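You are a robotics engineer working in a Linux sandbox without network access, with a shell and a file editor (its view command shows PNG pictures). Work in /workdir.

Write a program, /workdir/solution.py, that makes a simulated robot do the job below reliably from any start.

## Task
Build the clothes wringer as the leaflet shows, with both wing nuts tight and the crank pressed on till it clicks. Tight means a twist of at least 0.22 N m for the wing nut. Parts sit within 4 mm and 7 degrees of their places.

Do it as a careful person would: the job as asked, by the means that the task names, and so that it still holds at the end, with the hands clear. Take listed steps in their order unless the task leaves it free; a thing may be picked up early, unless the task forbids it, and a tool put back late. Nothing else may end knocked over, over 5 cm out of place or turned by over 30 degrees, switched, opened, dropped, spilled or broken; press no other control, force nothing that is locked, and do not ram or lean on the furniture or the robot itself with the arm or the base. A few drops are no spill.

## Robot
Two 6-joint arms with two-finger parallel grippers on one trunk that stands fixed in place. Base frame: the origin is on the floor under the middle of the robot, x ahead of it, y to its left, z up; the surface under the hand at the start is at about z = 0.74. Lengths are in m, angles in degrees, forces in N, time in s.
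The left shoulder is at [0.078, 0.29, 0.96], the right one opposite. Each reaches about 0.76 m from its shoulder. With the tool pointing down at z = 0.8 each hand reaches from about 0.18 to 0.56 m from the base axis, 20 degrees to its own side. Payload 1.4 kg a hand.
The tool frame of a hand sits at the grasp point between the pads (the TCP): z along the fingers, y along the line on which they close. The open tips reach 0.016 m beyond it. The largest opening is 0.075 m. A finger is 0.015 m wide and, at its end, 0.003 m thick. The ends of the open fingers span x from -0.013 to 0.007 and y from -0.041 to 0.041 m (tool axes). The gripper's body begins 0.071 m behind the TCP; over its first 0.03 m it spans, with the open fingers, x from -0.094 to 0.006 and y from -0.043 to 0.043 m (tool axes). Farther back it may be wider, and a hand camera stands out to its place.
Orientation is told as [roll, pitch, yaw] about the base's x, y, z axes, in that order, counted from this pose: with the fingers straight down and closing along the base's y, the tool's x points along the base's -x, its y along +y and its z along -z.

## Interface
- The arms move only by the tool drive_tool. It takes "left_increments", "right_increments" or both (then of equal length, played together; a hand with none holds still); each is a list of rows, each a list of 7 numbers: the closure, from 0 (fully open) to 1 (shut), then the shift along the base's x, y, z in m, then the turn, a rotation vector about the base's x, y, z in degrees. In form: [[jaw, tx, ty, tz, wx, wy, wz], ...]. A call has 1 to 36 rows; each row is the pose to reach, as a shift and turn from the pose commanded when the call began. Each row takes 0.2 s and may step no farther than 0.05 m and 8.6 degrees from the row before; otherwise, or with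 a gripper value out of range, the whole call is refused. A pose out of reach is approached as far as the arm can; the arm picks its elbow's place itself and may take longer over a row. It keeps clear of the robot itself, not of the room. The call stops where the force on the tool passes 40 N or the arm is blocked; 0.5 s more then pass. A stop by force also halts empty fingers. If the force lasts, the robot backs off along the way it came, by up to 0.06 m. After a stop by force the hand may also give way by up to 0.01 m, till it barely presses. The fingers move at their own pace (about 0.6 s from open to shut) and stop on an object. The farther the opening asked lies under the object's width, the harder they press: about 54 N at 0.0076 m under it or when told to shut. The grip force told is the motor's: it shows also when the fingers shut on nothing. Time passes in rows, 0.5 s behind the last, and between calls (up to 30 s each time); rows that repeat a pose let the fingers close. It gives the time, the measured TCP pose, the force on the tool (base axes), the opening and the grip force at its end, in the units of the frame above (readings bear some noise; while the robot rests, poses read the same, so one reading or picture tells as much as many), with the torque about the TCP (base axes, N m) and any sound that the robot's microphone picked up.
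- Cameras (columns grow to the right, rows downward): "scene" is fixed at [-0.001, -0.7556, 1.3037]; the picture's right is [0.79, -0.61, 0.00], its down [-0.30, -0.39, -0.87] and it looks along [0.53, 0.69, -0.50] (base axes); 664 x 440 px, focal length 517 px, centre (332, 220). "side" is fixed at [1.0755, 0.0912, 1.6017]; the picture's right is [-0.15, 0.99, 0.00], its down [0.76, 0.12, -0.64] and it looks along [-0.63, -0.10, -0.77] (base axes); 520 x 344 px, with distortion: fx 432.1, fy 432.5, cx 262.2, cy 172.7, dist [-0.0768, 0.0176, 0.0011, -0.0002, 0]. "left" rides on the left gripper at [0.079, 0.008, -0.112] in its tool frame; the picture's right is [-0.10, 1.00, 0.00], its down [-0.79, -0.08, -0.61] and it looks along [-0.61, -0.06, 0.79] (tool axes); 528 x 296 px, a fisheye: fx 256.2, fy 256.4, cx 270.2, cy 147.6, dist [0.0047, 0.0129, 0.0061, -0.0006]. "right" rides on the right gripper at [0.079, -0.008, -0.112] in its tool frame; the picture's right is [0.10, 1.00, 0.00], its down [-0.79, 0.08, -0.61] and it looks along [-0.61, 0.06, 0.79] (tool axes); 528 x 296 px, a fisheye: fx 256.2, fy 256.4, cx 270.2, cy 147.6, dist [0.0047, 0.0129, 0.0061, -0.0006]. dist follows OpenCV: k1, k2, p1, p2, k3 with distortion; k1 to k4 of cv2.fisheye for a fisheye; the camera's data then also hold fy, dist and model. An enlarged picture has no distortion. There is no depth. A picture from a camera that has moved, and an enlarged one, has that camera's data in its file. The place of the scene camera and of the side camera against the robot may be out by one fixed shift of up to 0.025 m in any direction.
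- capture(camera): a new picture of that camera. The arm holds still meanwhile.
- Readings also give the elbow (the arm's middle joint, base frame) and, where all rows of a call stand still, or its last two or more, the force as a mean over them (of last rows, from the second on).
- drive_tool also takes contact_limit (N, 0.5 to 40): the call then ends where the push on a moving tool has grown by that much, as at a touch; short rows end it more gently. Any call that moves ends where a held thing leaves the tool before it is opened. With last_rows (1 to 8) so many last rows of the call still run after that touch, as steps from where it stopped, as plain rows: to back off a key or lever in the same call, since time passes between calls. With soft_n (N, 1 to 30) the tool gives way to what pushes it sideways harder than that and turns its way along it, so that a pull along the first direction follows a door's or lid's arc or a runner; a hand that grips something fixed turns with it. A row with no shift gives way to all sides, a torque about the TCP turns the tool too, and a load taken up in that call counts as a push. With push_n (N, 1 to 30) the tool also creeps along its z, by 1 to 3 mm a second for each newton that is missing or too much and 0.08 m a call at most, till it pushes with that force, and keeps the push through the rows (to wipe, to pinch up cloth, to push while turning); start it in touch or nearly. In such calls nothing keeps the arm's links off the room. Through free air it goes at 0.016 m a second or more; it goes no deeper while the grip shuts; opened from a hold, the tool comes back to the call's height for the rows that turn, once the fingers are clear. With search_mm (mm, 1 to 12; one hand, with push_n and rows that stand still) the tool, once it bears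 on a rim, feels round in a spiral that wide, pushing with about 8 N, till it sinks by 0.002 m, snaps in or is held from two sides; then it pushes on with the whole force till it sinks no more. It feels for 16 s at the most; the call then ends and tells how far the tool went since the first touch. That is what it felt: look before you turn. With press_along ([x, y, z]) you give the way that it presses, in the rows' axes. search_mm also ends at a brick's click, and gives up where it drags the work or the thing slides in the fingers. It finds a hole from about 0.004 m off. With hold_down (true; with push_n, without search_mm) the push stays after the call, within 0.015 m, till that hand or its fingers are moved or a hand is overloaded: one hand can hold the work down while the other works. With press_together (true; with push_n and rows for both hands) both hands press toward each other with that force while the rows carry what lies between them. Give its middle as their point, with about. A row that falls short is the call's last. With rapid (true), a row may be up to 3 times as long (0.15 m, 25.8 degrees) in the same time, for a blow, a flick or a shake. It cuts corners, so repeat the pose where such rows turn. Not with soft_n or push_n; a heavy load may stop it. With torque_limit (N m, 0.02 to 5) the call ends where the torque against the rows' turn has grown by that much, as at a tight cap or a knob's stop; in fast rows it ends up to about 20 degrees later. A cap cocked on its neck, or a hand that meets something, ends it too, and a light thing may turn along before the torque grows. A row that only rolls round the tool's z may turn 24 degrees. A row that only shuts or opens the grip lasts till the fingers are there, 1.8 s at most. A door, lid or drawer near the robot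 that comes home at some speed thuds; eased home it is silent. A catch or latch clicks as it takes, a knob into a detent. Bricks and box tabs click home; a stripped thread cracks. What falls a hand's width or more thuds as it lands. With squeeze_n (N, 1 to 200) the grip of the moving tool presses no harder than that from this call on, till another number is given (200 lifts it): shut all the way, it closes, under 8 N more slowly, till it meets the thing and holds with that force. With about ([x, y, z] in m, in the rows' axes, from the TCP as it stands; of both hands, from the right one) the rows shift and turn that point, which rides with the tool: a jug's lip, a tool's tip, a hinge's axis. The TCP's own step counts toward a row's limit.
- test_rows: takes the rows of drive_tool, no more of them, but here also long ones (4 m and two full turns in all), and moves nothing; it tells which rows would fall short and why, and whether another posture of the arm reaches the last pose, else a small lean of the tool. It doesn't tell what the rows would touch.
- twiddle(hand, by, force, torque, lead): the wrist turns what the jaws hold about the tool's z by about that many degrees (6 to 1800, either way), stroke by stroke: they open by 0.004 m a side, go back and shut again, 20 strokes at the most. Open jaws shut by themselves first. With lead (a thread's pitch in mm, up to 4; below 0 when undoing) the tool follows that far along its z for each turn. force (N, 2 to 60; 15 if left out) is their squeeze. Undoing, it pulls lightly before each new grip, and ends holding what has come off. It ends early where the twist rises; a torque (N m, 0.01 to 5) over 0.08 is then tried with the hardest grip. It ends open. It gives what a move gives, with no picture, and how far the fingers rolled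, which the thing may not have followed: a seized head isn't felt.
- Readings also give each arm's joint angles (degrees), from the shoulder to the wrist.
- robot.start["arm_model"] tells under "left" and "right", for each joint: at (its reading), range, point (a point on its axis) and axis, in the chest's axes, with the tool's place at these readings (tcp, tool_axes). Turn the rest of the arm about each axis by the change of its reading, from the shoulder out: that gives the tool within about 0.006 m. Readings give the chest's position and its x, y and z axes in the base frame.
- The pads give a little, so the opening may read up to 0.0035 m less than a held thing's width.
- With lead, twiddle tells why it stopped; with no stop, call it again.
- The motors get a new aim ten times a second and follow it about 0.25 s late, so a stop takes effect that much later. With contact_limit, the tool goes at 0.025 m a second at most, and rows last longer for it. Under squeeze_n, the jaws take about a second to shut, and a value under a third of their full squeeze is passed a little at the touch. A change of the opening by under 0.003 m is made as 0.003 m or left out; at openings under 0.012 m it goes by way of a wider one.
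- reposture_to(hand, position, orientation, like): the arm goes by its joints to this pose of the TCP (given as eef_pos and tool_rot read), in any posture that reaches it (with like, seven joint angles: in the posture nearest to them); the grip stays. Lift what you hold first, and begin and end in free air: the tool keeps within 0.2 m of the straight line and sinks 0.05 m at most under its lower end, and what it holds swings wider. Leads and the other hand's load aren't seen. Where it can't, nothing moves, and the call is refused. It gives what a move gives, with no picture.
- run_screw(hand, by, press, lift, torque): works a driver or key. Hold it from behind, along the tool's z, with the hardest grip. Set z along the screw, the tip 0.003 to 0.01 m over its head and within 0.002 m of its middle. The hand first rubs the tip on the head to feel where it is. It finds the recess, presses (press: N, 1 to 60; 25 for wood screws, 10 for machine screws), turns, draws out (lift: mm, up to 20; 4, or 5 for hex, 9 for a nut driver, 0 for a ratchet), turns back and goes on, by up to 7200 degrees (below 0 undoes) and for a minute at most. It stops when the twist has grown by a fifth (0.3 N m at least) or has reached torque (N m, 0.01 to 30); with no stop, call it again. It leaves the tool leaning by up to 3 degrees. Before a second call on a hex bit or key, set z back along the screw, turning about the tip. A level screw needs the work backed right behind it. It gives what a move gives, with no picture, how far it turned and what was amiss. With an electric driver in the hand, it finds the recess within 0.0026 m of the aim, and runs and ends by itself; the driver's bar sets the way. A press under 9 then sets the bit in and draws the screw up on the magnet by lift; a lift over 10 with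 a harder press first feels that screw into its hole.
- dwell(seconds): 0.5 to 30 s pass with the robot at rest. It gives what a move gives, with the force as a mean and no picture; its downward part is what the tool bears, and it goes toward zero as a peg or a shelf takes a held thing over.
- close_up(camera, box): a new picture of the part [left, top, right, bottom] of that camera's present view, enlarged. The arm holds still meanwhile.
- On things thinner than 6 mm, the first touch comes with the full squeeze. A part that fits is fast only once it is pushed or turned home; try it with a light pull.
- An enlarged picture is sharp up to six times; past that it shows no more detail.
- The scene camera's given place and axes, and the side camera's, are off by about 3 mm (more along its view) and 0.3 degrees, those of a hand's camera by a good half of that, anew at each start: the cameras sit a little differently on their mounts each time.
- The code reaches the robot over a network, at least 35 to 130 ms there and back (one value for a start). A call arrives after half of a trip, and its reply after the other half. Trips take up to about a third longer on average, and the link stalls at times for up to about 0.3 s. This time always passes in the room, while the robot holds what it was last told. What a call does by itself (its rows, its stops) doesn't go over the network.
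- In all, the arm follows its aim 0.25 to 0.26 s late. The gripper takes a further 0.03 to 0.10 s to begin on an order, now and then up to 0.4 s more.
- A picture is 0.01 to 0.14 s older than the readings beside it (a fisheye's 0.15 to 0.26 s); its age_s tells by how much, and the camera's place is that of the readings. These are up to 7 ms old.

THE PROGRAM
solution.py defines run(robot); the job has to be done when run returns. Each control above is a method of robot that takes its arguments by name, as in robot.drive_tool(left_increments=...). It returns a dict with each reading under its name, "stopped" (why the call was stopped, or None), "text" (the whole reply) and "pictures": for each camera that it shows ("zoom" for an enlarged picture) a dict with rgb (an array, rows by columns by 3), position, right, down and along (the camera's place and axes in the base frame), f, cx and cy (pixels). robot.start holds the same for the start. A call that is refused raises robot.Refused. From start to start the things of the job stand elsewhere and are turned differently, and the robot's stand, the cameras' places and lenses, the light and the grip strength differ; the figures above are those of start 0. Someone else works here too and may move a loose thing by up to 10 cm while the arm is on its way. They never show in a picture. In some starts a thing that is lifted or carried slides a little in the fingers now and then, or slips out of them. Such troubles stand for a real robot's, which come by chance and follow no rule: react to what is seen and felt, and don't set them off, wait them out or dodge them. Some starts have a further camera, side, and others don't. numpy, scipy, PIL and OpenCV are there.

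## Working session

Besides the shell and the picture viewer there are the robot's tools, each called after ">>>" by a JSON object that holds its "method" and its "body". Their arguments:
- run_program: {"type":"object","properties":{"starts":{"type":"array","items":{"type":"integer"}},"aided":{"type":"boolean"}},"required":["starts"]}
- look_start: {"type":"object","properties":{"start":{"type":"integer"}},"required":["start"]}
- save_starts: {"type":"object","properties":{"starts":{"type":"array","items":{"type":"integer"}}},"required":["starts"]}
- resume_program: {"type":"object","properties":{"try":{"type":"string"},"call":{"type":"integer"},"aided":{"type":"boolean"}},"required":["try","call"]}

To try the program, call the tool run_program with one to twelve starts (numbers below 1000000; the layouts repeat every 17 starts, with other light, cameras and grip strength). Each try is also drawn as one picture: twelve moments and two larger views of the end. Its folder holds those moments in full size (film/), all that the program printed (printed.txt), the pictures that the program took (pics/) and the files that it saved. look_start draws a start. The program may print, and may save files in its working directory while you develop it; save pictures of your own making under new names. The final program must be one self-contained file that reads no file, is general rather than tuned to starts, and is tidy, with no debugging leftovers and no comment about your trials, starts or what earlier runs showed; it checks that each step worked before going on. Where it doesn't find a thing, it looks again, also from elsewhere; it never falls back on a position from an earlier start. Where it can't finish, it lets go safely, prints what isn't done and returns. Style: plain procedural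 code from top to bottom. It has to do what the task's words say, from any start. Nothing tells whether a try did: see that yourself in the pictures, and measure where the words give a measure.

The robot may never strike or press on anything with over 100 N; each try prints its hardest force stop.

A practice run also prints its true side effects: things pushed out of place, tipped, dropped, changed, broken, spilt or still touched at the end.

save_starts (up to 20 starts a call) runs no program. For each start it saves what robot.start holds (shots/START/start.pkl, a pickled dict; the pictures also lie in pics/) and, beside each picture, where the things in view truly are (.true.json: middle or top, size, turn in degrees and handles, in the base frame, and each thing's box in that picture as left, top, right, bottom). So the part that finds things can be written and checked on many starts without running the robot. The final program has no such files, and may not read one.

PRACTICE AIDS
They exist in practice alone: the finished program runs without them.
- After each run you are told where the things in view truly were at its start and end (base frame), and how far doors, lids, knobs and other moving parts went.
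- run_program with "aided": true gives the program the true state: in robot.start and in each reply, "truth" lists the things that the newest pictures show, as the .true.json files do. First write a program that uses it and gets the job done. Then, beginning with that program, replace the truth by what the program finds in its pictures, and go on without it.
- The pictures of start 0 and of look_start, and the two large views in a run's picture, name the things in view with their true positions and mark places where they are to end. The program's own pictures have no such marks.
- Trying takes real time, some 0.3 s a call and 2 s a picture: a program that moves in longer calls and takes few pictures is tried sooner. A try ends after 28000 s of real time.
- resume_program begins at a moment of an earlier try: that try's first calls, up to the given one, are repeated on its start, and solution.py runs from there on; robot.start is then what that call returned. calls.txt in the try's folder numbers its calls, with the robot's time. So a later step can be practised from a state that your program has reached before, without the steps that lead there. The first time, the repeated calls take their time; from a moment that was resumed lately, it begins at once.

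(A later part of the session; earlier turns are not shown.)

```bash
cd /workdir; cat src/65* src/70*
```

```text
# ---------------------------------------------------------------- finding things on the table

UPRIGHT = np.eye(3)
NUT_ON_ITS_SIDE = [rot(X, 90) @ rot(Z, roll) for roll in (19, -19)]
BOARD = 8 * MM
PLANKS = ('bridge', 'feed board')
LARGE_PARTS = ('drip pan', 'grey roller', 'cream roller', 'crank', *PLANKS)
SMALL_PARTS = ('bottom bearing', 'tall bearing', 'pinned bearing', 'spring', 'wing nut')
TINTS = {'drip pan': (0.55, 0, 0.02), 'grey roller': (0.24, -0.02, 0), 'cream roller': (0.52, 0.03, 0.05),
         'crank': (-0.18, 0.58, 0.11), 'bridge': (0.03, 0.45, 0.09), 'feed board': (0.28, 0.18, 0.31)}


def turned(rotations, first, last, step):
    return [rot(Z, yaw) @ rotation for rotation in rotations for yaw in np.arange(first, last, step)]


def ways_to_lie(kind, toppled=False):
    """The rotations in which a kind of part may be found."""
    if kind == 'spring':
        return turned([UPRIGHT], 0, 360, 90) + turned([rot(X, lean) @ rot(Z, spin) for lean in (90, 58) for spin in (0, 120, 240)], 0, 360, 15)
    if kind == 'wing nut':
        return turned([UPRIGHT] + toppled * [rot(X, 180)], 0, 180, 12) + turned(NUT_ON_ITS_SIDE + toppled * [rot(X, 112)], 0, 360, 12)
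    if kind == 'crank':
        return turned([rot(Y, -90)] + toppled * [rot(Y, 90)], 0, 360, 10)
    if 'bearing' in kind:
        standing = turned([UPRIGHT], 0, 180, 12)
        leaning = [rot(Y, lean) @ rotation for lean in (20, -20) for rotation in standing]
        return standing + leaning + toppled * turned([rot(X, 180), rot(X, 90), rot(Y, 90)], 0, 360, 12)
    if kind == 'parts board':
        return turned([UPRIGHT], -3 - 9 * toppled, 4 + 9 * toppled, 3)
    return turned([UPRIGHT], 0, 360, 4) if toppled else turned([UPRIGHT, rot(Z, 180)][:1 + (kind == 'grey roller')], 82, 99, 4)


def resting(kind, rotation, point, level):
    """The pose of a part that is turned so and rests at that level, its middle over the point."""
    model = FRAME if kind == 'frame' else MODELS[kind]
    middle = rotation @ model.centre
    return pose((point[0] - middle[0], point[1] - middle[1], level - (model.corners @ rotation[2]).min()), rotation)


def masked_responses(view, shrink, known):
    """The edge maps of the view, blank at known bodies; of large ones, on which parts may lie, only at their edges."""
    maps = responses(view, shrink).copy()
    mask = np.zeros(maps.shape[1:], np.uint8)
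    for model, place in list(known) + view.screens:
        if model.size > 0.1:
            pixels = project(view, apply(place, model.points[visible_edges(view, model, place, most=3000)]))
            mask[tuple((pixels[:, ::-1] / shrink).astype(int).T)] = 1
        for corners in model.pieces if model.size <= 0.1 else ():
            points = apply(place, corners)
            if apply(inverse(view.pose), points)[:, 2].min() > 0.02:
                cv2.fillConvexPoly(mask, cv2.convexHull(((project(view, points) + 0.5) / shrink).astype(np.int32)), 1)
    mask = cv2.dilate(mask, np.ones((2 * round(4 / shrink) + 1,) * 2))
    mask[[0, -1]] = mask[:, [0, -1]] = 1
    maps[:, mask > 0] = 0.1
    return maps


def scan(view, maps, shrink, model, place, offsets):
    """The best of the offsets from a pose for the model's edges, as (score, pose)."""
    index = visible_edges(view, model, place, most=120, anywhere=True)
    index = index[np.searchsorted(np.cumsum(model.lengths[index]), np.linspace(0.005, 0.995, 90) * model.lengths[index].sum())]
    points = apply(place, model.points[index])
    normals = edge_pixels(view, points, model.tangents[index] @ place[:3, :3].T)[1]
    ways = np.round(np.arctan2(normals[:, 1], normals[:, 0]) * 8 / np.pi).astype(int) % 8
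    points = apply(inverse(view.pose), points).astype(np.float32)
    for some, kept in ((slice(2, None, 5), len(offsets) // 12 + 1), (slice(None), 1)):
        x, y, z = points[some].T[:, None] + (offsets @ view.pose[:3, :3]).astype(np.float32).T[:, :, None]
        scale = np.float32(view.f / shrink) / np.maximum(z, 0.02)
        rows = (y * scale + (view.cy / shrink + 0.5)).astype(np.int32).clip(0, maps.shape[1] - 1)
        columns = (x * scale + (view.cx / shrink + 0.5)).astype(np.int32).clip(0, maps.shape[2] - 1)
        scores = maps[ways[some], rows, columns].mean(1)
        offsets, best = offsets[np.argsort(-scores)[:kept]], scores.max()
    return best, shifted(place, offsets[0])


def candidates(view, kind, rotations, level, low, high, known=(), count=6):
    """The likeliest poses of a kind of thing whose middle lies between two corners of the table's plane."""
    model = FRAME if kind == 'frame' else MODELS[kind]
    step, tile = (4 * MM, 0.12) if model.size > 0.1 else (1.6 * MM, 0.05)
    depth = np.linalg.norm(np.r_[(np.array(low) + high) / 2, level] - view.pose[:3, 3])
    shrink = int(np.clip(round(0.7 * step * view.f / depth), 1, 6))
    maps = masked_responses(view, shrink, known)
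    steps = np.arange(-tile / 2, tile / 2, step)
    offsets = block(steps, steps, (0,))
    found = []
    for centre in block(*(np.arange(a + tile / 2, b + tile / 2, tile) for a, b in zip(low, high)), (level,)):
        if in_picture(view, project(view, centre), -0.4 * tile * view.f / depth):
            found += [scan(view, maps, shrink, model, resting(kind, rotation, centre, level), offsets) for rotation in rotations]
    chosen = []
    for score, place in sorted(found, key=lambda entry: -entry[0]):
        alike = sum(np.linalg.norm(apply(place, model.centre) - apply(other, model.centre)) < 0.012 for other in chosen)
        if alike < 2 and len(chosen) < count:
            chosen.append(place)
    return chosen


def on_level(view, pixel, level):
    """The point at that height which a pixel shows."""
    ray = view.pose[:3, :3] @ ((pixel[0] - view.cx) / view.f, (pixel[1] - view.cy) / view.f, 1)
    return view.pose[:3, 3] + ray * (level - view.pose[2, 3]) / min(ray[2], -0.05)


def busy_spots(view, known, level):
    """The points at a level around which edges gather that no known body explains, the busiest first."""
    scale = view.f / np.linalg.norm(on_level(view, np.array(view.rgb.shape[1::-1]) / 2, level) - view.pose[:3, 3]) / 2
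    maps = np.array([cv2.GaussianBlur(layer, (0, 0), 7 * MM * scale) for layer in masked_responses(view, 2, known)])
    busy = np.sort(maps, axis=0)[2:6].mean(0)
    rows, columns = np.nonzero((busy > 0.125) & (busy >= cv2.dilate(busy, np.ones((int(0.02 * scale) | 1,) * 2))))
    return [on_level(view, (2 * columns[k], 2 * rows[k]), level) for k in np.argsort(-busy[rows, columns])[:12]]


def holes_seen(view, model, place):
    """Evidence from whether a plank's holes look dark; its straight edges alone could be those of any board."""
    evidence = 0.0
    for hole in model.holes:
        points = apply(place, np.vstack([hole, hole + block((-5, 5), (-5, 5), (0,)) * MM]))
        pixels = project(view, points)
        if in_picture(view, pixels).all() and not screened(view.screens, view.pose[:3, 3], points).any():
            inside, *around = (view.tones[round(row), round(column)].mean() for column, row in pixels)
            evidence += 100 * (np.clip(min(around) - inside, 0, 0.5) - 0.25)
    return evidence


def tint_seen(view, kind, place, known):
    """Evidence from a large part's colour: how much lighter than the picture it is, and how much redder and yellower than grey."""
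    line = block((0,), (-25, -35, -45), (-54.5,)) if kind == 'crank' else block((0,), range(-80, 81, 20), (5,))
    points = apply(place, line * MM)
    pixels = project(view, points)
    pixels = pixels[in_picture(view, pixels) & ~screened(known + view.screens, view.pose[:3, 3], points)]
    if kind not in TINTS or not len(pixels):
        return 0.0
    red, green, blue = np.median([view.tones[round(row), round(column)] for column, row in pixels], axis=0)
    miss = np.array([green - np.median(view.tones[::8, ::8, 1]), red - green, green - blue]) - TINTS[kind]
    weights = (50, 90, 150) if kind in ('crank', 'bridge') else (160 if 'roller' in kind else 100, 250, 250)
    return max(30 - np.linalg.norm(miss * weights), -60)


def weigh(views, kind, place, known, in_line=True):
    """Fits a supposed part to the views, one after the other, and sums up the evidence for it.

    In line means that the pose already matches the first view.
    """
    model = MODELS[kind]
    spread = spread_of(5 * MM, (6, 6, 8)) if model.size < 0.1 else spread_of((8 * MM, 8 * MM, 2 * MM), (0.5, 0.5, 2))
    find = SimpleNamespace(kind=kind, evidence=0.0, score=0.0, sightings=0)
    for view in views:
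        slack, pivot = spread + spread_of(1.5 * MM, 0.5), apply(place, model.centre)
        if in_line and view is views[0]:
            fit = refine([view], [(model, place)], pivot, slack, (8, 6, 4, 3), known)
        else:
            fit = register(view, (model, place), pivot, slack + spread_of(model.size / 60, 0), known, tries=2)
        if fit.count > 12:
            find.evidence += (fit.count * (fit.score - 0.4) + holes_seen(view, model, fit.motion @ place)
                              + tint_seen(view, kind, fit.motion @ place, known))
            if fit.score > GOOD_FIT:
                place, spread = fit.motion @ place, inverse(inverse(slack) + fit.information)
                find.score, find.sightings = max(find.score, fit.score), find.sightings + 1
        if not find.sightings:
            break
    find.place, find.middle = place, apply(place, model.centre)
    return find


def lacking(kind):
    return 1 + (kind in SMALL_PARTS or kind == 'feed board') - sum(thing.kind == kind for thing in cell.things)


def overlap(first, second):
    """Whether one of two bodies has matter deep within the other's bounds."""
    for (model, place), (other, other_place) in ((first, second), (second, first)):
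        cores = apply(inverse(other_place) @ place, 0.7 * model.outline + 0.3 * model.centre)
        if (distances(other, cores, 0.0) < -1.5 * MM).mean() > 0.02 or np.linalg.norm(cores.mean(0) - other.centre) < 0.012:
            return True
    return False


def accept(finds):
    """Takes the best find at each place for true, as far as such parts are lacking."""
    taken = parts_known() + cell.fixtures
    for find in sorted(finds, key=lambda find: -find.evidence):
        body = MODELS[find.kind], find.place
        sure = (find.evidence > 12 and find.score > 0.52) if find.kind in SMALL_PARTS else (find.evidence > 50 and find.score > 0.62)
        if sure and not any(overlap(body, other) for other in taken):
            taken.append(body)
            if lacking(find.kind):
                cell.things.append(make_thing(find.kind, find.place))


def with_rollers_paired(finds):
    """The rollers differ in little but their lightness, so of the finds of both only the best pair is kept."""
    greys, creams = ([find for find in finds if find.kind == kind and find.score > 0.62] for kind in ('grey roller', 'cream roller'))
    pairs = [[grey, cream] for grey in greys for cream in creams if np.linalg.norm(grey.middle - cream.middle) > 0.04]
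    best = max(pairs, key=lambda pair: sum(max(find.evidence, 0) for find in pair), default=greys + creams)
    return best + [find for find in finds if 'roller' not in find.kind]


def parts_known(but=None):
    return bodies_of(thing for thing in cell.things if thing.kind != 'parts board' and thing is not but)


def find_large_parts(areas, kinds, reach, toppled=False):
    """Looks within reach of the middles of some areas, a list of (middle, views).

    The planks come last: when other parts are known, their straight edges mislead less.
    """
    for some in ([kind for kind in kinds if kind not in PLANKS], [kind for kind in kinds if kind in PLANKS]):
        known, finds = parts_known(), []
        for kind in filter(lacking, some):
            level = cell.table + BOARD * (0 if kind == 'parts board' else 1 + (kind in PLANKS))
            for middle, views in areas:
                finds += [weigh([view] + [other for other in views if other is not view], kind, place, known)
                          for view in views for place in candidates(view, kind, ways_to_lie(kind, toppled), level,
                                                                    middle[:2] - reach, middle[:2] + reach, known)]
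        accept(with_rollers_paired(finds))


def find_small_parts(views, kinds, toppled=False):
    known, finds = parts_known(), []
    steps = np.arange(-15, 16, 1.5) * MM
    for view in views:
        maps = masked_responses(view, 3, known)
        for spot in busy_spots(view, known, cell.table + 0.02) if any(map(lacking, kinds)) else ():
            if any(find.score > 0.62 and find.sightings > 1 and np.linalg.norm(find.middle - spot) < 0.02 for find in finds):
                continue
            for kind in filter(lacking, kinds):
                scans = [scan(view, maps, 3, MODELS[kind], resting(kind, rotation, spot, cell.table + 0.006), block(steps, steps, (0,)))
                         for rotation in ways_to_lie(kind, toppled)]
                finds += [weigh([view] + [other for other in views if other is not view], kind, place, known)
                          for score, place in sorted(scans, key=lambda entry: -entry[0])[:3] if score > (0.24 if kind == 'spring' else 0.3)]
    accept(finds)


def frame_in(view, yaws):
    """The best pose and score of the frame in a view of the whole table."""
    places = candidates(view, 'frame', turned([UPRIGHT], *yaws), cell.table, (0.25, -0.36), (0.85, 0.36))
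    fits = [refine([view], [(FRAME, place)], apply(place, FRAME.centre), spread_of(0.015, (0.3, 0.3, 4)), (6, 4, 3))
            for place in places]
    return max(((fit.motion @ place, fit.score) for fit, place in zip(fits, places)), key=lambda entry: entry[1])


def in_frame(*point):
    return apply(cell.frame.pose, point)


def sight_frame(arm, bearing, leans=(50, 60, 40)):
    """Measures the frame, and with it the arm, from a good way off."""
    middle = in_frame(0, 0.04 * arm.side, 0.09)
    bearings = 180 - arm.side * (bearing + np.array([0, -15, 15, -30]))
    return look_from(arm, middle, 0.36, directions(leans, bearings)) and observe(snap(arm, middle, 0.17), cell.frame, 25)


def find_frame():
    """Finds the frame roughly with a fixed camera, then exactly with both hands' cameras."""
    cell.frame = make_thing('frame', np.eye(4))
    cameras = [name for name in ('scene', 'side') if name in cell.robot.start['pictures']]
    for camera, yaws in [('scene', (-18, 19, 6))] + [(name, (-90, 90, 6)) for name in cameras]:
        height, width = cell.robot.start['pictures'][camera]['rgb'].shape[:2]
        view = make_view(cell.robot.close_up(camera=camera, box=[0, 0, width, height])['pictures']['zoom'])
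        place, score = frame_in(view, yaws)
        if score > 0.5:
            put_frame(place, 0.025)
            cell.things = [cell.frame]
        for arm in cell.arms:
            park(arm)
        if score > 0.5 and all([calibrate(arm) for arm in cell.arms]):
            cell.fixtures.append((LEAFLET, cell.frame.pose))
            return
    raise RuntimeError('the frame was not found')


def regain_frame():
    """Measures the frame from afar, and finds it anew if it has been moved."""
    for arm in sorted(cell.arms, key=lambda arm: len(held_by(arm))):
        for bearing in (30, 0):
            if look_from(arm, in_frame(0, 0, 0.09), 0.42, directions((45, 55, 35), 180 - arm.side * (bearing + np.array([0, -15, 15])))):
                view = snap(arm, in_frame(0, 0, 0.09), 0.24)
                if observe(view, cell.frame, 14):
                    return
                place, score = frame_in(view, (yaw_of(cell.frame.pose) - 24, yaw_of(cell.frame.pose) + 25, 6))
                believed = cell.frame.pose
                put_frame(place, 6 * MM)
                if observe(view, cell.frame, 14):
                    return
                cell.frame.pose = believed
        park(arm)
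    raise RuntimeError('the frame was not found again')


def put_frame(place, doubt):
    cell.frame.pose = pose((*place[:2, 3], cell.table), rot(Z, yaw_of(place)))
    set_doubt(FRAME_ERRORS, spread_of((doubt, doubt, doubt / 8), (0.05, 0.05, 1)))


def yaw_of(place):
    return np.degrees(np.arctan2(place[1, 0], place[0, 0]))


def calibrate(arm):
    set_jaws(arm, OPENING)
    find_fingers(arm)
    seen = sum(sight_frame(arm, bearing) for bearing in (50, 5))
    park(arm)
    return seen > 0


def views_of(arm, point, distance, radius, leans, bearing):
    """A list with one view of a point from above, or an empty one if the camera can't get there."""
    if not look_from(arm, point, distance, directions(leans, 180 - arm.side * (bearing + np.array([0, -20, 20, -45, 45, 80])))):
        return []
    view = snap(arm, point, radius)
    observe(view, cell.frame, 8)
    return [view]


def survey():
    """Finds the loose parts, which are laid out beside the frame and before it."""
    beside, before = [], []
    for arm in cell.arms:
        beside.append(views_of(arm, in_frame(-0.08, 0.31 * arm.side, 0.02), 0.47, 0.25, (35, 45, 25), 10)
                      + views_of(arm, in_frame(-0.17, 0.29 * arm.side, 0.02), 0.34, 0.17, (20, 30, 10), -10))
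        before += views_of(arm, in_frame(-0.17, 0.12 * arm.side, 0.02), 0.3, 0.115, (20, 30, 10), 30)
        before += views_of(arm, in_frame(-0.17, 0, 0.02), 0.3, 0.115, (30, 20, 40), 50)
        park(arm)
    for view in sum(beside, before):
        update_view(view)
    find_large_parts([(in_frame(-0.165, 0, 0), before)], ['parts board'], 0.06)
    for board in cell.things[1:]:
        board.pose = resting(board.kind, rot(Z, yaw_of(board.pose)), middle_of(board), cell.table)
    find_large_parts([(in_frame(-0.07, 0.32 * arm.side, 0), views) for arm, views in zip(cell.arms, beside)], LARGE_PARTS, 0.17)
    find_small_parts(before, SMALL_PARTS)
    cell.last_seen = in_frame(-0.17, 0, 0)
    search(cell.last_seen)


def forget_gone(views):
    """Forgets the loose parts that the views should show but don't."""
    for thing in held_by(None):
        if thing.kind in SMALL_PARTS + LARGE_PARTS:
            others = bodies_of(other for other in cell.things if other is not thing)
            middle = apply(thing.pose, thing.model.centre)
            showing = [view for view in views if in_picture(view, project(view, middle), 60)
                       and not screened(others + view.screens, view.pose[:3, 3], middle[None])[0]]
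            if len(showing) > 1 and not any(weigh([view], thing.kind, thing.pose, others, False).sightings for view in showing):
                forget(thing)


def forget(thing):
    cell.things = [other for other in cell.things if other is not thing]
    cell.subject = None


def search(near):
    """Looks for the parts that are lacking, from a point outward, over all the table in reach."""
    spots = block(np.arange(0.27, 0.7, 0.14), np.arange(-0.56, 0.6, 0.16), (cell.table + 0.02,))
    spots = spots[np.argsort(np.linalg.norm(spots - near, axis=1))]
    for spot in [np.r_[near[:2], cell.table + 0.02], *spots]:
        small, large = (list(filter(lacking, kinds)) for kinds in (SMALL_PARTS, LARGE_PARTS))
        if not small + large:
            break
        arm = min(cell.arms, key=lambda arm: np.linalg.norm(arm.foot - spot) + len(held_by(arm)))
        park(other_arm(arm))
        distance, radius = (0.3, 0.125) if small else (0.42, 0.23)
        views = views_of(arm, spot, distance, radius, (20, 30, 10, 45), -10) + views_of(arm, spot, distance, radius, (35, 45, 25), 50)
        forget_gone(views)
        for toppled in (False, True):
            find_small_parts(views, SMALL_PARTS, toppled)
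        find_large_parts([(spot, views)], LARGE_PARTS, 0.17, True)
```

```bash
cd /workdir; cat src/75* src/80*
```

```text
# ---------------------------------------------------------------- choosing grips
# A grip is the tool's pose in the part's frame. Grips and the postures that they ask for are given
# costs, which grow as reach, room or hold get scarce and are infinite where these are lacking.

PAD_SPOT, TIP_SPOT = np.array([(-1, 0, 7), (1.5, 0, 11.5)]) * MM
PAD = np.array([(x, 0, z) for z in np.arange(15, -10, -2) for x in np.arange(5.5, 0.9 * (z - 16), -2)]) * MM
SLACK = 3 * MM
STROKE = 80
NUT_TILTS = [shifted(turn(X, tilt), 5.4 * MM * Z) for tilt in (30, -30)]


def pinches(kind):
    """The ways to pinch a part, in mm: the closing axis, the width, the points between the pads and a cost."""
    spokes = [rot(Y, angle) @ X for angle in range(0, 180, 15)]
    if 'bearing' in kind:
        height = {'bottom bearing': 20, 'tall bearing': 45, 'pinned bearing': 18}[kind]
        levels = [level for level in (3, 8, 14, 22, 31, 37, 42) if level <= height] + [height - 2] * (height < 25)
        return [(Y, 27, block((-11, -4, 4, 11), (0,), levels), 0), (X, 37.8, block((0,), (-11.6, 11.6), levels[::2]), 2)]
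    if 'roller' in kind:
        return [(spoke, 44, block((0,), (-20, 0, 20), (0,)) + out * np.cross(spoke, Y), 0) for spoke in spokes for out in (-4, 4)]
    if kind == 'spring':
        return [(rot(X, 90) @ spoke, 16.6, block((0,), (0,), (4, 10, 20.6, 26.6)), 0) for spoke in spokes]
    if kind in PLANKS:
        width, thickness = (56, 12) if kind == 'bridge' else (46, 10)
        inward, middle = width / 2 - 13, (thickness / 2,)
        return [(X, width, block((0,), (-132, -120, -90, -60, -30, 0, 30, 60, 90, 120, 132), (thickness - 3,)), 0),
                (Z, thickness, block((-inward, inward), (-80, -40, 0, 40, 80), middle), 0),
                (Z, thickness, block((-17, -13, 13, 17), (-131, -125, 125, 131), middle), 0)]
    if kind == 'wing nut':
        return [(X, 35.5, block((0,), (0,), (13, 16)), 1.5), (Y, 4, block((-13.5, 13.5), (0,), (15, 18)), 0),
                (Y, 15.6, block((0,), (0,), (6, 9)), 0.5), (Z, 11, block((-1, 1), (-5.5, 5.5), (5.5,)), 0)]
    if kind == 'crank':
        return ([(spoke, 21.2, block((0,), (-28, -40), (-54.5,)), spoke[0] ** 2) for spoke in spokes]
                + [(spoke, 21.4, block((0,), (4, 9), (0,)), 0) for spoke in spokes[::2]]
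                + [(Y, 5.7, block((0,), (-2.8,), (-22, -30)), 0), (X, 21, block((0,), (-2.8,), (-18, -30)), 0)])
    return [(X, 0.8, block((-49.6, 49.6), (-60, -40, -20, 0, 20, 40, 60), (13, 16)), 0)]


@cache
def grips_of(kind):
    """All grips on a kind of part, with their widths and costs."""
    model = MODELS[kind]
    solid = make_model([corners / MM for corners in model.pieces], 1.2 if kind == 'wing nut' else 9)
    rows = []
    for axis, width, points, cost in pinches(kind):
        first = unit(np.cross(axis, Y if abs(axis[1]) < 0.5 and kind != 'spring' else Z))
        rotations = [rot(axis, angle) @ np.column_stack([np.cross(side * axis, first), side * axis, first])
                     for side in (1, -1) for angle in range(0, 360, 10)]
        spots = [PAD_SPOT] + (kind in ('wing nut', 'spring')) * [TIP_SPOT]
        poses = np.array([pose(point * MM - rotation @ spot, rotation) for spot in spots for point in points for rotation in rotations])
        touch = np.minimum(*(distances(solid, apply(poses, PAD + side * (width / 2 - 0.4) * MM * Y), MM) < 0.3 * MM
                             for side in (1, -1)))
        area = 4 * touch.sum(1) + 1e-9
        middle = apply(inverse(poses), model.centre[None])[:, 0] - 4 * touch @ PAD / area[:, None]
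        costs = cost + 50 / area + (np.linalg.norm(middle, axis=1) / (0.02 if 'roller' in kind else 0.08)) ** 2
        free = clearance(gripper(width * MM + 2 * SLACK), poses, [(solid, np.eye(4))], SLACK) > SLACK - MM
        free &= clearance(gripper(width * MM + 3 * MM)[:2], poses, [(solid, np.eye(4))], SLACK) > 1.3 * MM
        rows += [(place, width * MM, cost) for place, cost, good in zip(poses, costs, free & (area > 25)) if good]
    return SimpleNamespace(**dict(zip(('poses', 'widths', 'costs'), map(np.array, zip(*rows)))))


def some_of(grips, index):
    return SimpleNamespace(poses=grips.poses[index], widths=grips.widths[index], costs=grips.costs[index])


def grip_on(thing):
    """The present grip on a held part, as a set of one."""
    return SimpleNamespace(poses=inverse(thing.pose)[None], widths=np.array([thing.width]), costs=np.zeros(1))


def symmetries(kind):
    """The motions that leave a part the same as far as its use goes."""
    if kind in ('crank', 'grey roller'):
        ends = [np.eye(4)]
    else:
        ends = [np.eye(4), turn(X if kind == 'spring' else Z, 180)]
    if 'roller' in kind or kind == 'spring':
        spins = [turn(Z if kind == 'spring' else Y, angle) for angle in range(0, 360, 15)]
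    elif kind == 'wing nut':
        spins = [turn(Z, angle) for angle in range(0, 180, 10)]
    else:
        spins = [np.eye(4), turn(X, 180)] if kind == 'tall bearing' else [np.eye(4)]
    middle = pose(MODELS[kind].centre * Z * (kind != 'crank'))
    return np.array([middle @ end @ spin @ inverse(middle) for end in ends for spin in spins])


def reach_costs(arm, tools, motions=()):
    """What it costs the arm to reach the tool poses, and these after each of the motions."""
    room = np.min([leeway(postures_for(arm, motion @ tools)) for motion in [np.eye(4), *motions]], axis=0)
    return np.where(room > 2, 8 / (room.clip(2) + 1), np.inf)


def room_costs(tools, widths, obstacles, floor):
    """What the gripper's nearness to the obstacles and the floor costs, with its jaws a little wider than the widths."""
    _, some, back = np.unique(np.column_stack([np.round(tools.reshape(-1, 16), 4) + 0.0, widths]), axis=0,
                              return_index=True, return_inverse=True)
    tools, widths, room = tools[some], widths[some], np.zeros(len(some))
    for width in np.unique(widths):
        index = np.flatnonzero(widths == width)
        parts = gripper(width + 2 * SLACK)
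        room[index] = np.minimum(2 * (height_of(parts[:2], tools[index]) - floor) + MM,
                                 (height_of(parts[2:], tools[index]) - cell.table - BOARD) / 2)
        for movers, share, least in ((parts[:2], 1, 0), (parts[2:], 0.5, 4 * MM), (gripper(width)[:2], 1, 0)):
            index = index[room[index] > 0]
            room[index] = np.minimum(room[index], share * (clearance(movers, tools[index], obstacles, 8 * MM / share + least) - least))
    return np.where(room > 0, 6 * MM / (room.clip(0) + MM), np.inf)[back.ravel()]


def costs_at(arm, grips, places, obstacles, floor, motions=(), extra=0.0):
    """The costs of the grips (rows) on a part at each of the places (columns).

    Without motions to make there, the hand comes along its own axis and leaves upward. Poses that were tried in vain cost more.
    """
    tools = (places[None] @ grips.poses[:, None]).reshape(-1, 4, 4)
    costs = reach_costs(arm, tools, motions or (pose(-0.045 * tools[:, :3, 2]), pose(0.04 * Z)))
    costs += (extra + np.zeros((len(grips.poses), len(places)))).ravel()
    index = np.flatnonzero(costs < np.inf)
    costs[index] += room_costs(tools[index], np.repeat(grips.widths, len(places))[index], obstacles, floor)
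    index = np.flatnonzero(costs < costs.min(initial=np.inf) + 12)
    wrists = link_poses(arm, postures_for(arm, tools[index]))[4]
    costs[index] += np.interp(clearance([(WRIST, np.eye(4))], wrists, obstacles), (0, 2 * MM, 0.012), (1e6, 3, 0))
    costs[costs > 1e3] = np.inf
    for tried in arm.tried:
        costs[index] += 2 * (np.linalg.norm((tools[index] - tried)[:, :3] * (1, 1, 1, 15), axis=(1, 2)) < 0.6)
    return costs.reshape(len(grips.poses), len(places))


def obstacles_for(thing):
    return bodies_of(other for other in cell.things if other is not thing and other.holder not in cell.arms) + cell.fixtures


def floor_under(model, place):
    return np.clip(apply(place, model.corners)[:, 2].min(), cell.table, cell.table + BOARD)


def pick_costs(arm, thing, grips):
    """A nut that lies on its side would flip over if it were squeezed by its wings' ends."""
    place = place_of(thing)
    flips = (thing.kind == 'wing nut' and abs(place[2, 2]) < 0.7) & (grips.widths > 0.03)
    costs = np.where(flips, np.inf, grips.costs)
    return costs + costs_at(arm, grips, place[None], obstacles_for(thing), floor_under(thing.model, place))[:, 0]


def seat_costs(arm, thing, grips, seat):
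    """For each grip, the least cost of bringing the part to its seat, its pose there and the height at which to let go.

    A nut's cost is the highest along its first stroke.
    """
    options = [(seat.place @ lean @ symmetry, cost, height) for lean, cost, height in seat.releases for symmetry in symmetries(thing.kind)]
    goals, extras, heights = map(np.array, zip(*options))
    costs = np.full((len(grips.poses), len(options)), np.inf)
    way = cell.frame.pose[:3, :3] @ seat.way
    for height in np.unique(heights):
        columns = np.flatnonzero(heights == height)
        rows = np.flatnonzero(costs.min(1) > extras[columns].min() + 2)
        costs[np.ix_(rows, columns)] = costs_at(
            arm, some_of(grips, rows), shifted(cell.frame.pose @ goals[columns], -height * way), obstacles_for(thing),
            cell.table, [pose(-way * (seat.mouth + 0.015 - height))], extras[columns])
    if thing.kind == 'wing nut':
        costs = np.max([np.roll(costs, angle // 10, axis=1) for angle in range(0, STROKE + 1, 10)], axis=0)
    return costs.min(1), goals[costs.argmin(1)], heights[costs.argmin(1)]


def likely(costs, count):
    """The indices of up to so many of the cheaper entries, varied but with the very cheapest."""
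    order = np.argsort(costs)
    order = order[costs[order] < min(costs.min() + 3, 1e3)]
    return order[np.unique((np.linspace(0, 1, count) ** 1.5 * (len(order) - 1)).astype(int))] if len(order) else order


def stages(thing):
    """The poses in which a small part can be set down with most room: on the parts board, a nut also where large parts lay."""
    grid = block((-33, -15, 5, 30), range(-135, 140, 15), (0,)) * MM
    spots = [apply(other.home, y * Y) for other in held_by(cell.frame) for y in (-0.06, 0.06)
             if thing.kind == 'wing nut' and other.kind in ('drip pan', 'cream roller')]
    count = 4 + len(spots)
    spots += [spot for other in cell.things if other.kind == 'parts board' for spot in apply(other.pose, grid)]
    if thing.kind not in SMALL_PARTS or not spots:
        return np.zeros((0, 4, 4))
    spots, places = np.array(spots) * (1, 1, 0) + (cell.table + 0.018) * Z, []
    room = np.min([distances(model, apply(inverse(place), spots), 0.05) for model, place in parts_known(but=thing)], axis=0)
    for _ in range(count):
        spot = spots[room.argmax()]
        places += [resting(thing.kind, rest, spot, cell.table + BOARD) for rest in turned([UPRIGHT], 0, 360, 30) if room.max() > 0.028]
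        room[np.linalg.norm(spots - spot, axis=1) < 0.08] = 0
    return np.array(places).reshape(-1, 4, 4)


def meeting_places(thing):
    """The poses in free air in which a part can go from one hand to the other."""
    rolls = range(0, 360, 45) if thing.kind == 'crank' or thing.kind in SMALL_PARTS else (0, 45, -45)
    places = np.array([pose(point, rotation) @ pose(-thing.model.centre)
                       for point in block((0.3, 0.38), (-0.1, 0, 0.1), (cell.table + 0.15, cell.table + 0.27))
                       for rotation in turned([rot(Y, roll) for roll in rolls], 0, 360, 30)])
    return places[clearance([(thing.model, np.eye(4))], places, obstacles_for(thing), 0.04) > 0.035]


def onward_costs(thing, seat):
    """For each arm, what each grip on the part costs from when it is taken until the part is in its seat.

    An arm that can't reach the seat of a large part may still hold the part while the other takes a better grip.
    """
    grips = grips_of(thing.kind)
    onward = {arm.name: grips.costs + seat_costs(arm, thing, grips, seat)[0] for arm in cell.arms}
    for arm in cell.arms:
        if thing.kind in LARGE_PARTS and onward[arm.name].min() == np.inf:
            index = likely(grips.costs, 40)
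            onward[arm.name][index] = grips.costs[index] + ways_by_hand(arm, thing, some_of(grips, index), onward)[0]
    return onward


def ways_by_stage(arm, thing, grips, onward):
    """For each grip, the least cost of setting the part down and taking it anew, and where to do so.

    A nut may be let go tilted, for it falls onto its foot.
    """
    places, obstacles, floor = stages(thing), obstacles_for(thing), cell.table + BOARD
    after = np.full(len(places), np.inf)
    for taker in cell.arms if len(places) else ():
        index = likely(onward[taker.name], 150)
        costs = costs_at(taker, some_of(grips_of(thing.kind), index), places, obstacles, floor)
        after = np.vstack([after, costs + onward[taker.name][index, None]]).min(0)
    if not (after < np.inf).any():
        return np.full(len(grips.poses), np.inf), None
    if thing.kind == 'wing nut':
        places = np.vstack([places] + [places @ tilt for tilt in NUT_TILTS])
        after = np.r_[after, after + 1, after + 1]
    costs = costs_at(arm, grips, places, obstacles, floor, extra=after + 2.5)
    return costs.min(1), places[costs.argmin(1)]


def ways_by_hand(arm, thing, grips, onward):
    """For each grip, the least cost of passing the part to the other hand, where to do so and that hand's grip."""
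    taker, places, obstacles = other_arm(arm), meeting_places(thing), obstacles_for(thing)
    index = likely(onward[taker.name], 60)
    if not len(index):
        return np.full(len(grips.poses), np.inf), None, None
    takes = some_of(grips_of(thing.kind), index)
    given = costs_at(arm, grips, places, obstacles, cell.table + 0.02, extra=5 * (places[:, 2, 3] - cell.table))
    taken = costs_at(taker, takes, places, obstacles, cell.table + 0.02) + onward[taker.name][index, None]
    costs, choices = [], []
    for grip, width, give in zip(grips.poses, grips.widths, given):
        giver = [(model, grip @ pose(-back * Z) @ offset) for model, offset in gripper(width + 0.012) for back in (0, 0.035)]
        room = np.min([clearance(gripper(takes.widths.max() + 0.016), takes.poses @ pose(-back * Z), giver, 0.03)
                       for back in (0, 0.025, 0.05)], axis=0)
        total = give + taken + np.where(room > 5 * MM, 0.03 / room.clip(MM), np.inf)[:, None]
        for _ in range(8):
            j, k = np.unravel_index(total.argmin(), total.shape)
            if total[j, k] == np.inf or arms_pass(arm, places[k] @ grip, places[k] @ takes.poses[j]):
                break
            total[np.linalg.norm(takes.poses[:, :3, :3] - takes.poses[j, :3, :3], axis=(1, 2)) < 0.5, k] = np.inf
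        else:
            total[j, k] = np.inf
        costs.append(total[j, k] + (1 if thing.kind in LARGE_PARTS else 5))
        choices.append((j, k))
    return np.array(costs), places[[k for _, k in choices]], [some_of(takes, [j]) for j, _ in choices]


def arms_pass(arm, tool, other_tool):
    """Whether the wrists and forearms stay clear while the other hand comes along its axis to its pose."""
    ours = arm_bodies(arm, tool, 0.03)
    for back in (0, 0.05):
        theirs = arm_bodies(other_arm(arm), other_tool @ pose(-back * Z), 0.03)
        if min(clearance(a[4:], np.eye(4)[None], b, 0.02)[0] for a, b in ((ours, theirs), (theirs, ours))) < 0.015:
            return False
    return True


def choose_pick(things, seat):
    """The arm, the part and the grip with which the seat is filled at the least cost."""
    options = []
    for thing in things:
        grips, onward = grips_of(thing.kind), onward_costs(thing, seat)
        for arm in cell.arms:
            picks = pick_costs(arm, thing, grips)
            total = picks + onward[arm.name] - grips.costs
            index = likely(picks, 150)
            if len(index) and total.min() > picks.min() + 6:
                total[index] = np.minimum(total[index], picks[index] + ways_by_stage(arm, thing, some_of(grips, index), onward)[0])
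            index = likely(picks, 30)
            if len(index) and total.min() > picks.min() + (5 if thing.kind in LARGE_PARTS else 14):
                total[index] = np.minimum(total[index], picks[index] + ways_by_hand(arm, thing, some_of(grips, index), onward)[0])
            total = np.minimum(total, picks + 100)
            options.append((total.min(), thing, arm, total.argmin()))
    cost, thing, arm, index = min(options, key=lambda option: option[0])
    if cost == np.inf:
        raise RuntimeError(f'no grip on the {seat.kind} is in reach')
    return arm, thing, some_of(grips, [index])


# ---------------------------------------------------------------- where the parts belong, in the frame's axes

def make_seat(kind, point, mouth, heights, cost=0.0, way=-Z, sites=((0, 0, 0),), aim=(1.2, 0.5)):
    """A part's place, given in mm. Coming along the way, the part meets its guides at the mouth's distance from there.

    It may be let go at the heights, each mm of which has a cost; a release is (lean, cost, height). The sites are the points of the part that
    have to be brought within the aim, across and along the rollers.
    """
    releases = [(np.eye(4), cost * height, height * MM) for height in heights]
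    return SimpleNamespace(kind=kind, place=pose(np.array(point) * MM), mouth=mouth * MM, way=way, releases=releases,
                           sites=np.array(sites) * MM, aim=np.array(aim) * MM, part=None, done=False, troubles=0)


def pan_seat():
    seat = make_seat('drip pan', (0, 0, 12.5), 5, (1,), sites=((-50, 95, 0), (-50, -95, 0)), aim=(1.8, 1.8))
    seat.releases += [(about(pose(-0.05 * X), turn(Y, -lean)), lean / 10, MM) for lean in (10, 20, 30)]
    return seat


def board_seat(x):
    seat = make_seat('feed board', (x, 0, 97), 14.5, (1, 4, 7, 9), 0.2, sites=((0, 126, 0), (0, -126, 0)), aim=(1, 1))
    seat.releases += [(turn(Y, side * lean), cost, 9 * MM) for side in (1, -1) for lean, cost in ((6, 3.2), (12, 6))]
    return seat


def leaflet_seats():
    """The seats in the order of the leaflet's steps."""
    ends = (126, -126)
    holes = [(0, y, 0) for y in ends]
    return [
        pan_seat(),
        *(make_seat('bottom bearing', (0, y, 70), 115, range(17, 100, 10), 0.05) for y in ends),
        make_seat('grey roller', (0, 0, 89.2), 108, (1,), sites=holes, aim=(3, 1.5)),
        *(make_seat('tall bearing', (0, y, 90), 95, range(1, 72, 10), 0.05) for y in ends),
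        make_seat('cream roller', (0, 0, 134.2), 63, (1,), sites=holes, aim=(3, 1.5)),
        *(make_seat('pinned bearing', (0, y, 135), 50, (12, 18, 24, 30, 36), 0.05) for y in ends),
        *(make_seat('spring', (0, y, 153), 14, (2, 5, 8, 10), 0.2, aim=(1, 1)) for y in ends),
        make_seat('bridge', (0, 0, 185), 21, (1, 5, 9), 0.2, sites=((-20.7, 126, 0), (20.7, -126, 0)), aim=(0.7, 0.7)),
        *(make_seat('wing nut', (-20.7 * np.sign(y), y, 198), 8, (3.5,), aim=(0.7, 0.7)) for y in ends),
        board_seat(56.5),
        board_seat(-56.5),
        make_seat('crank', (0, -168, 89.2), 23, (6,), way=Y, sites=((0, 18, 0),), aim=(0.8, 0.8)),
    ]
```

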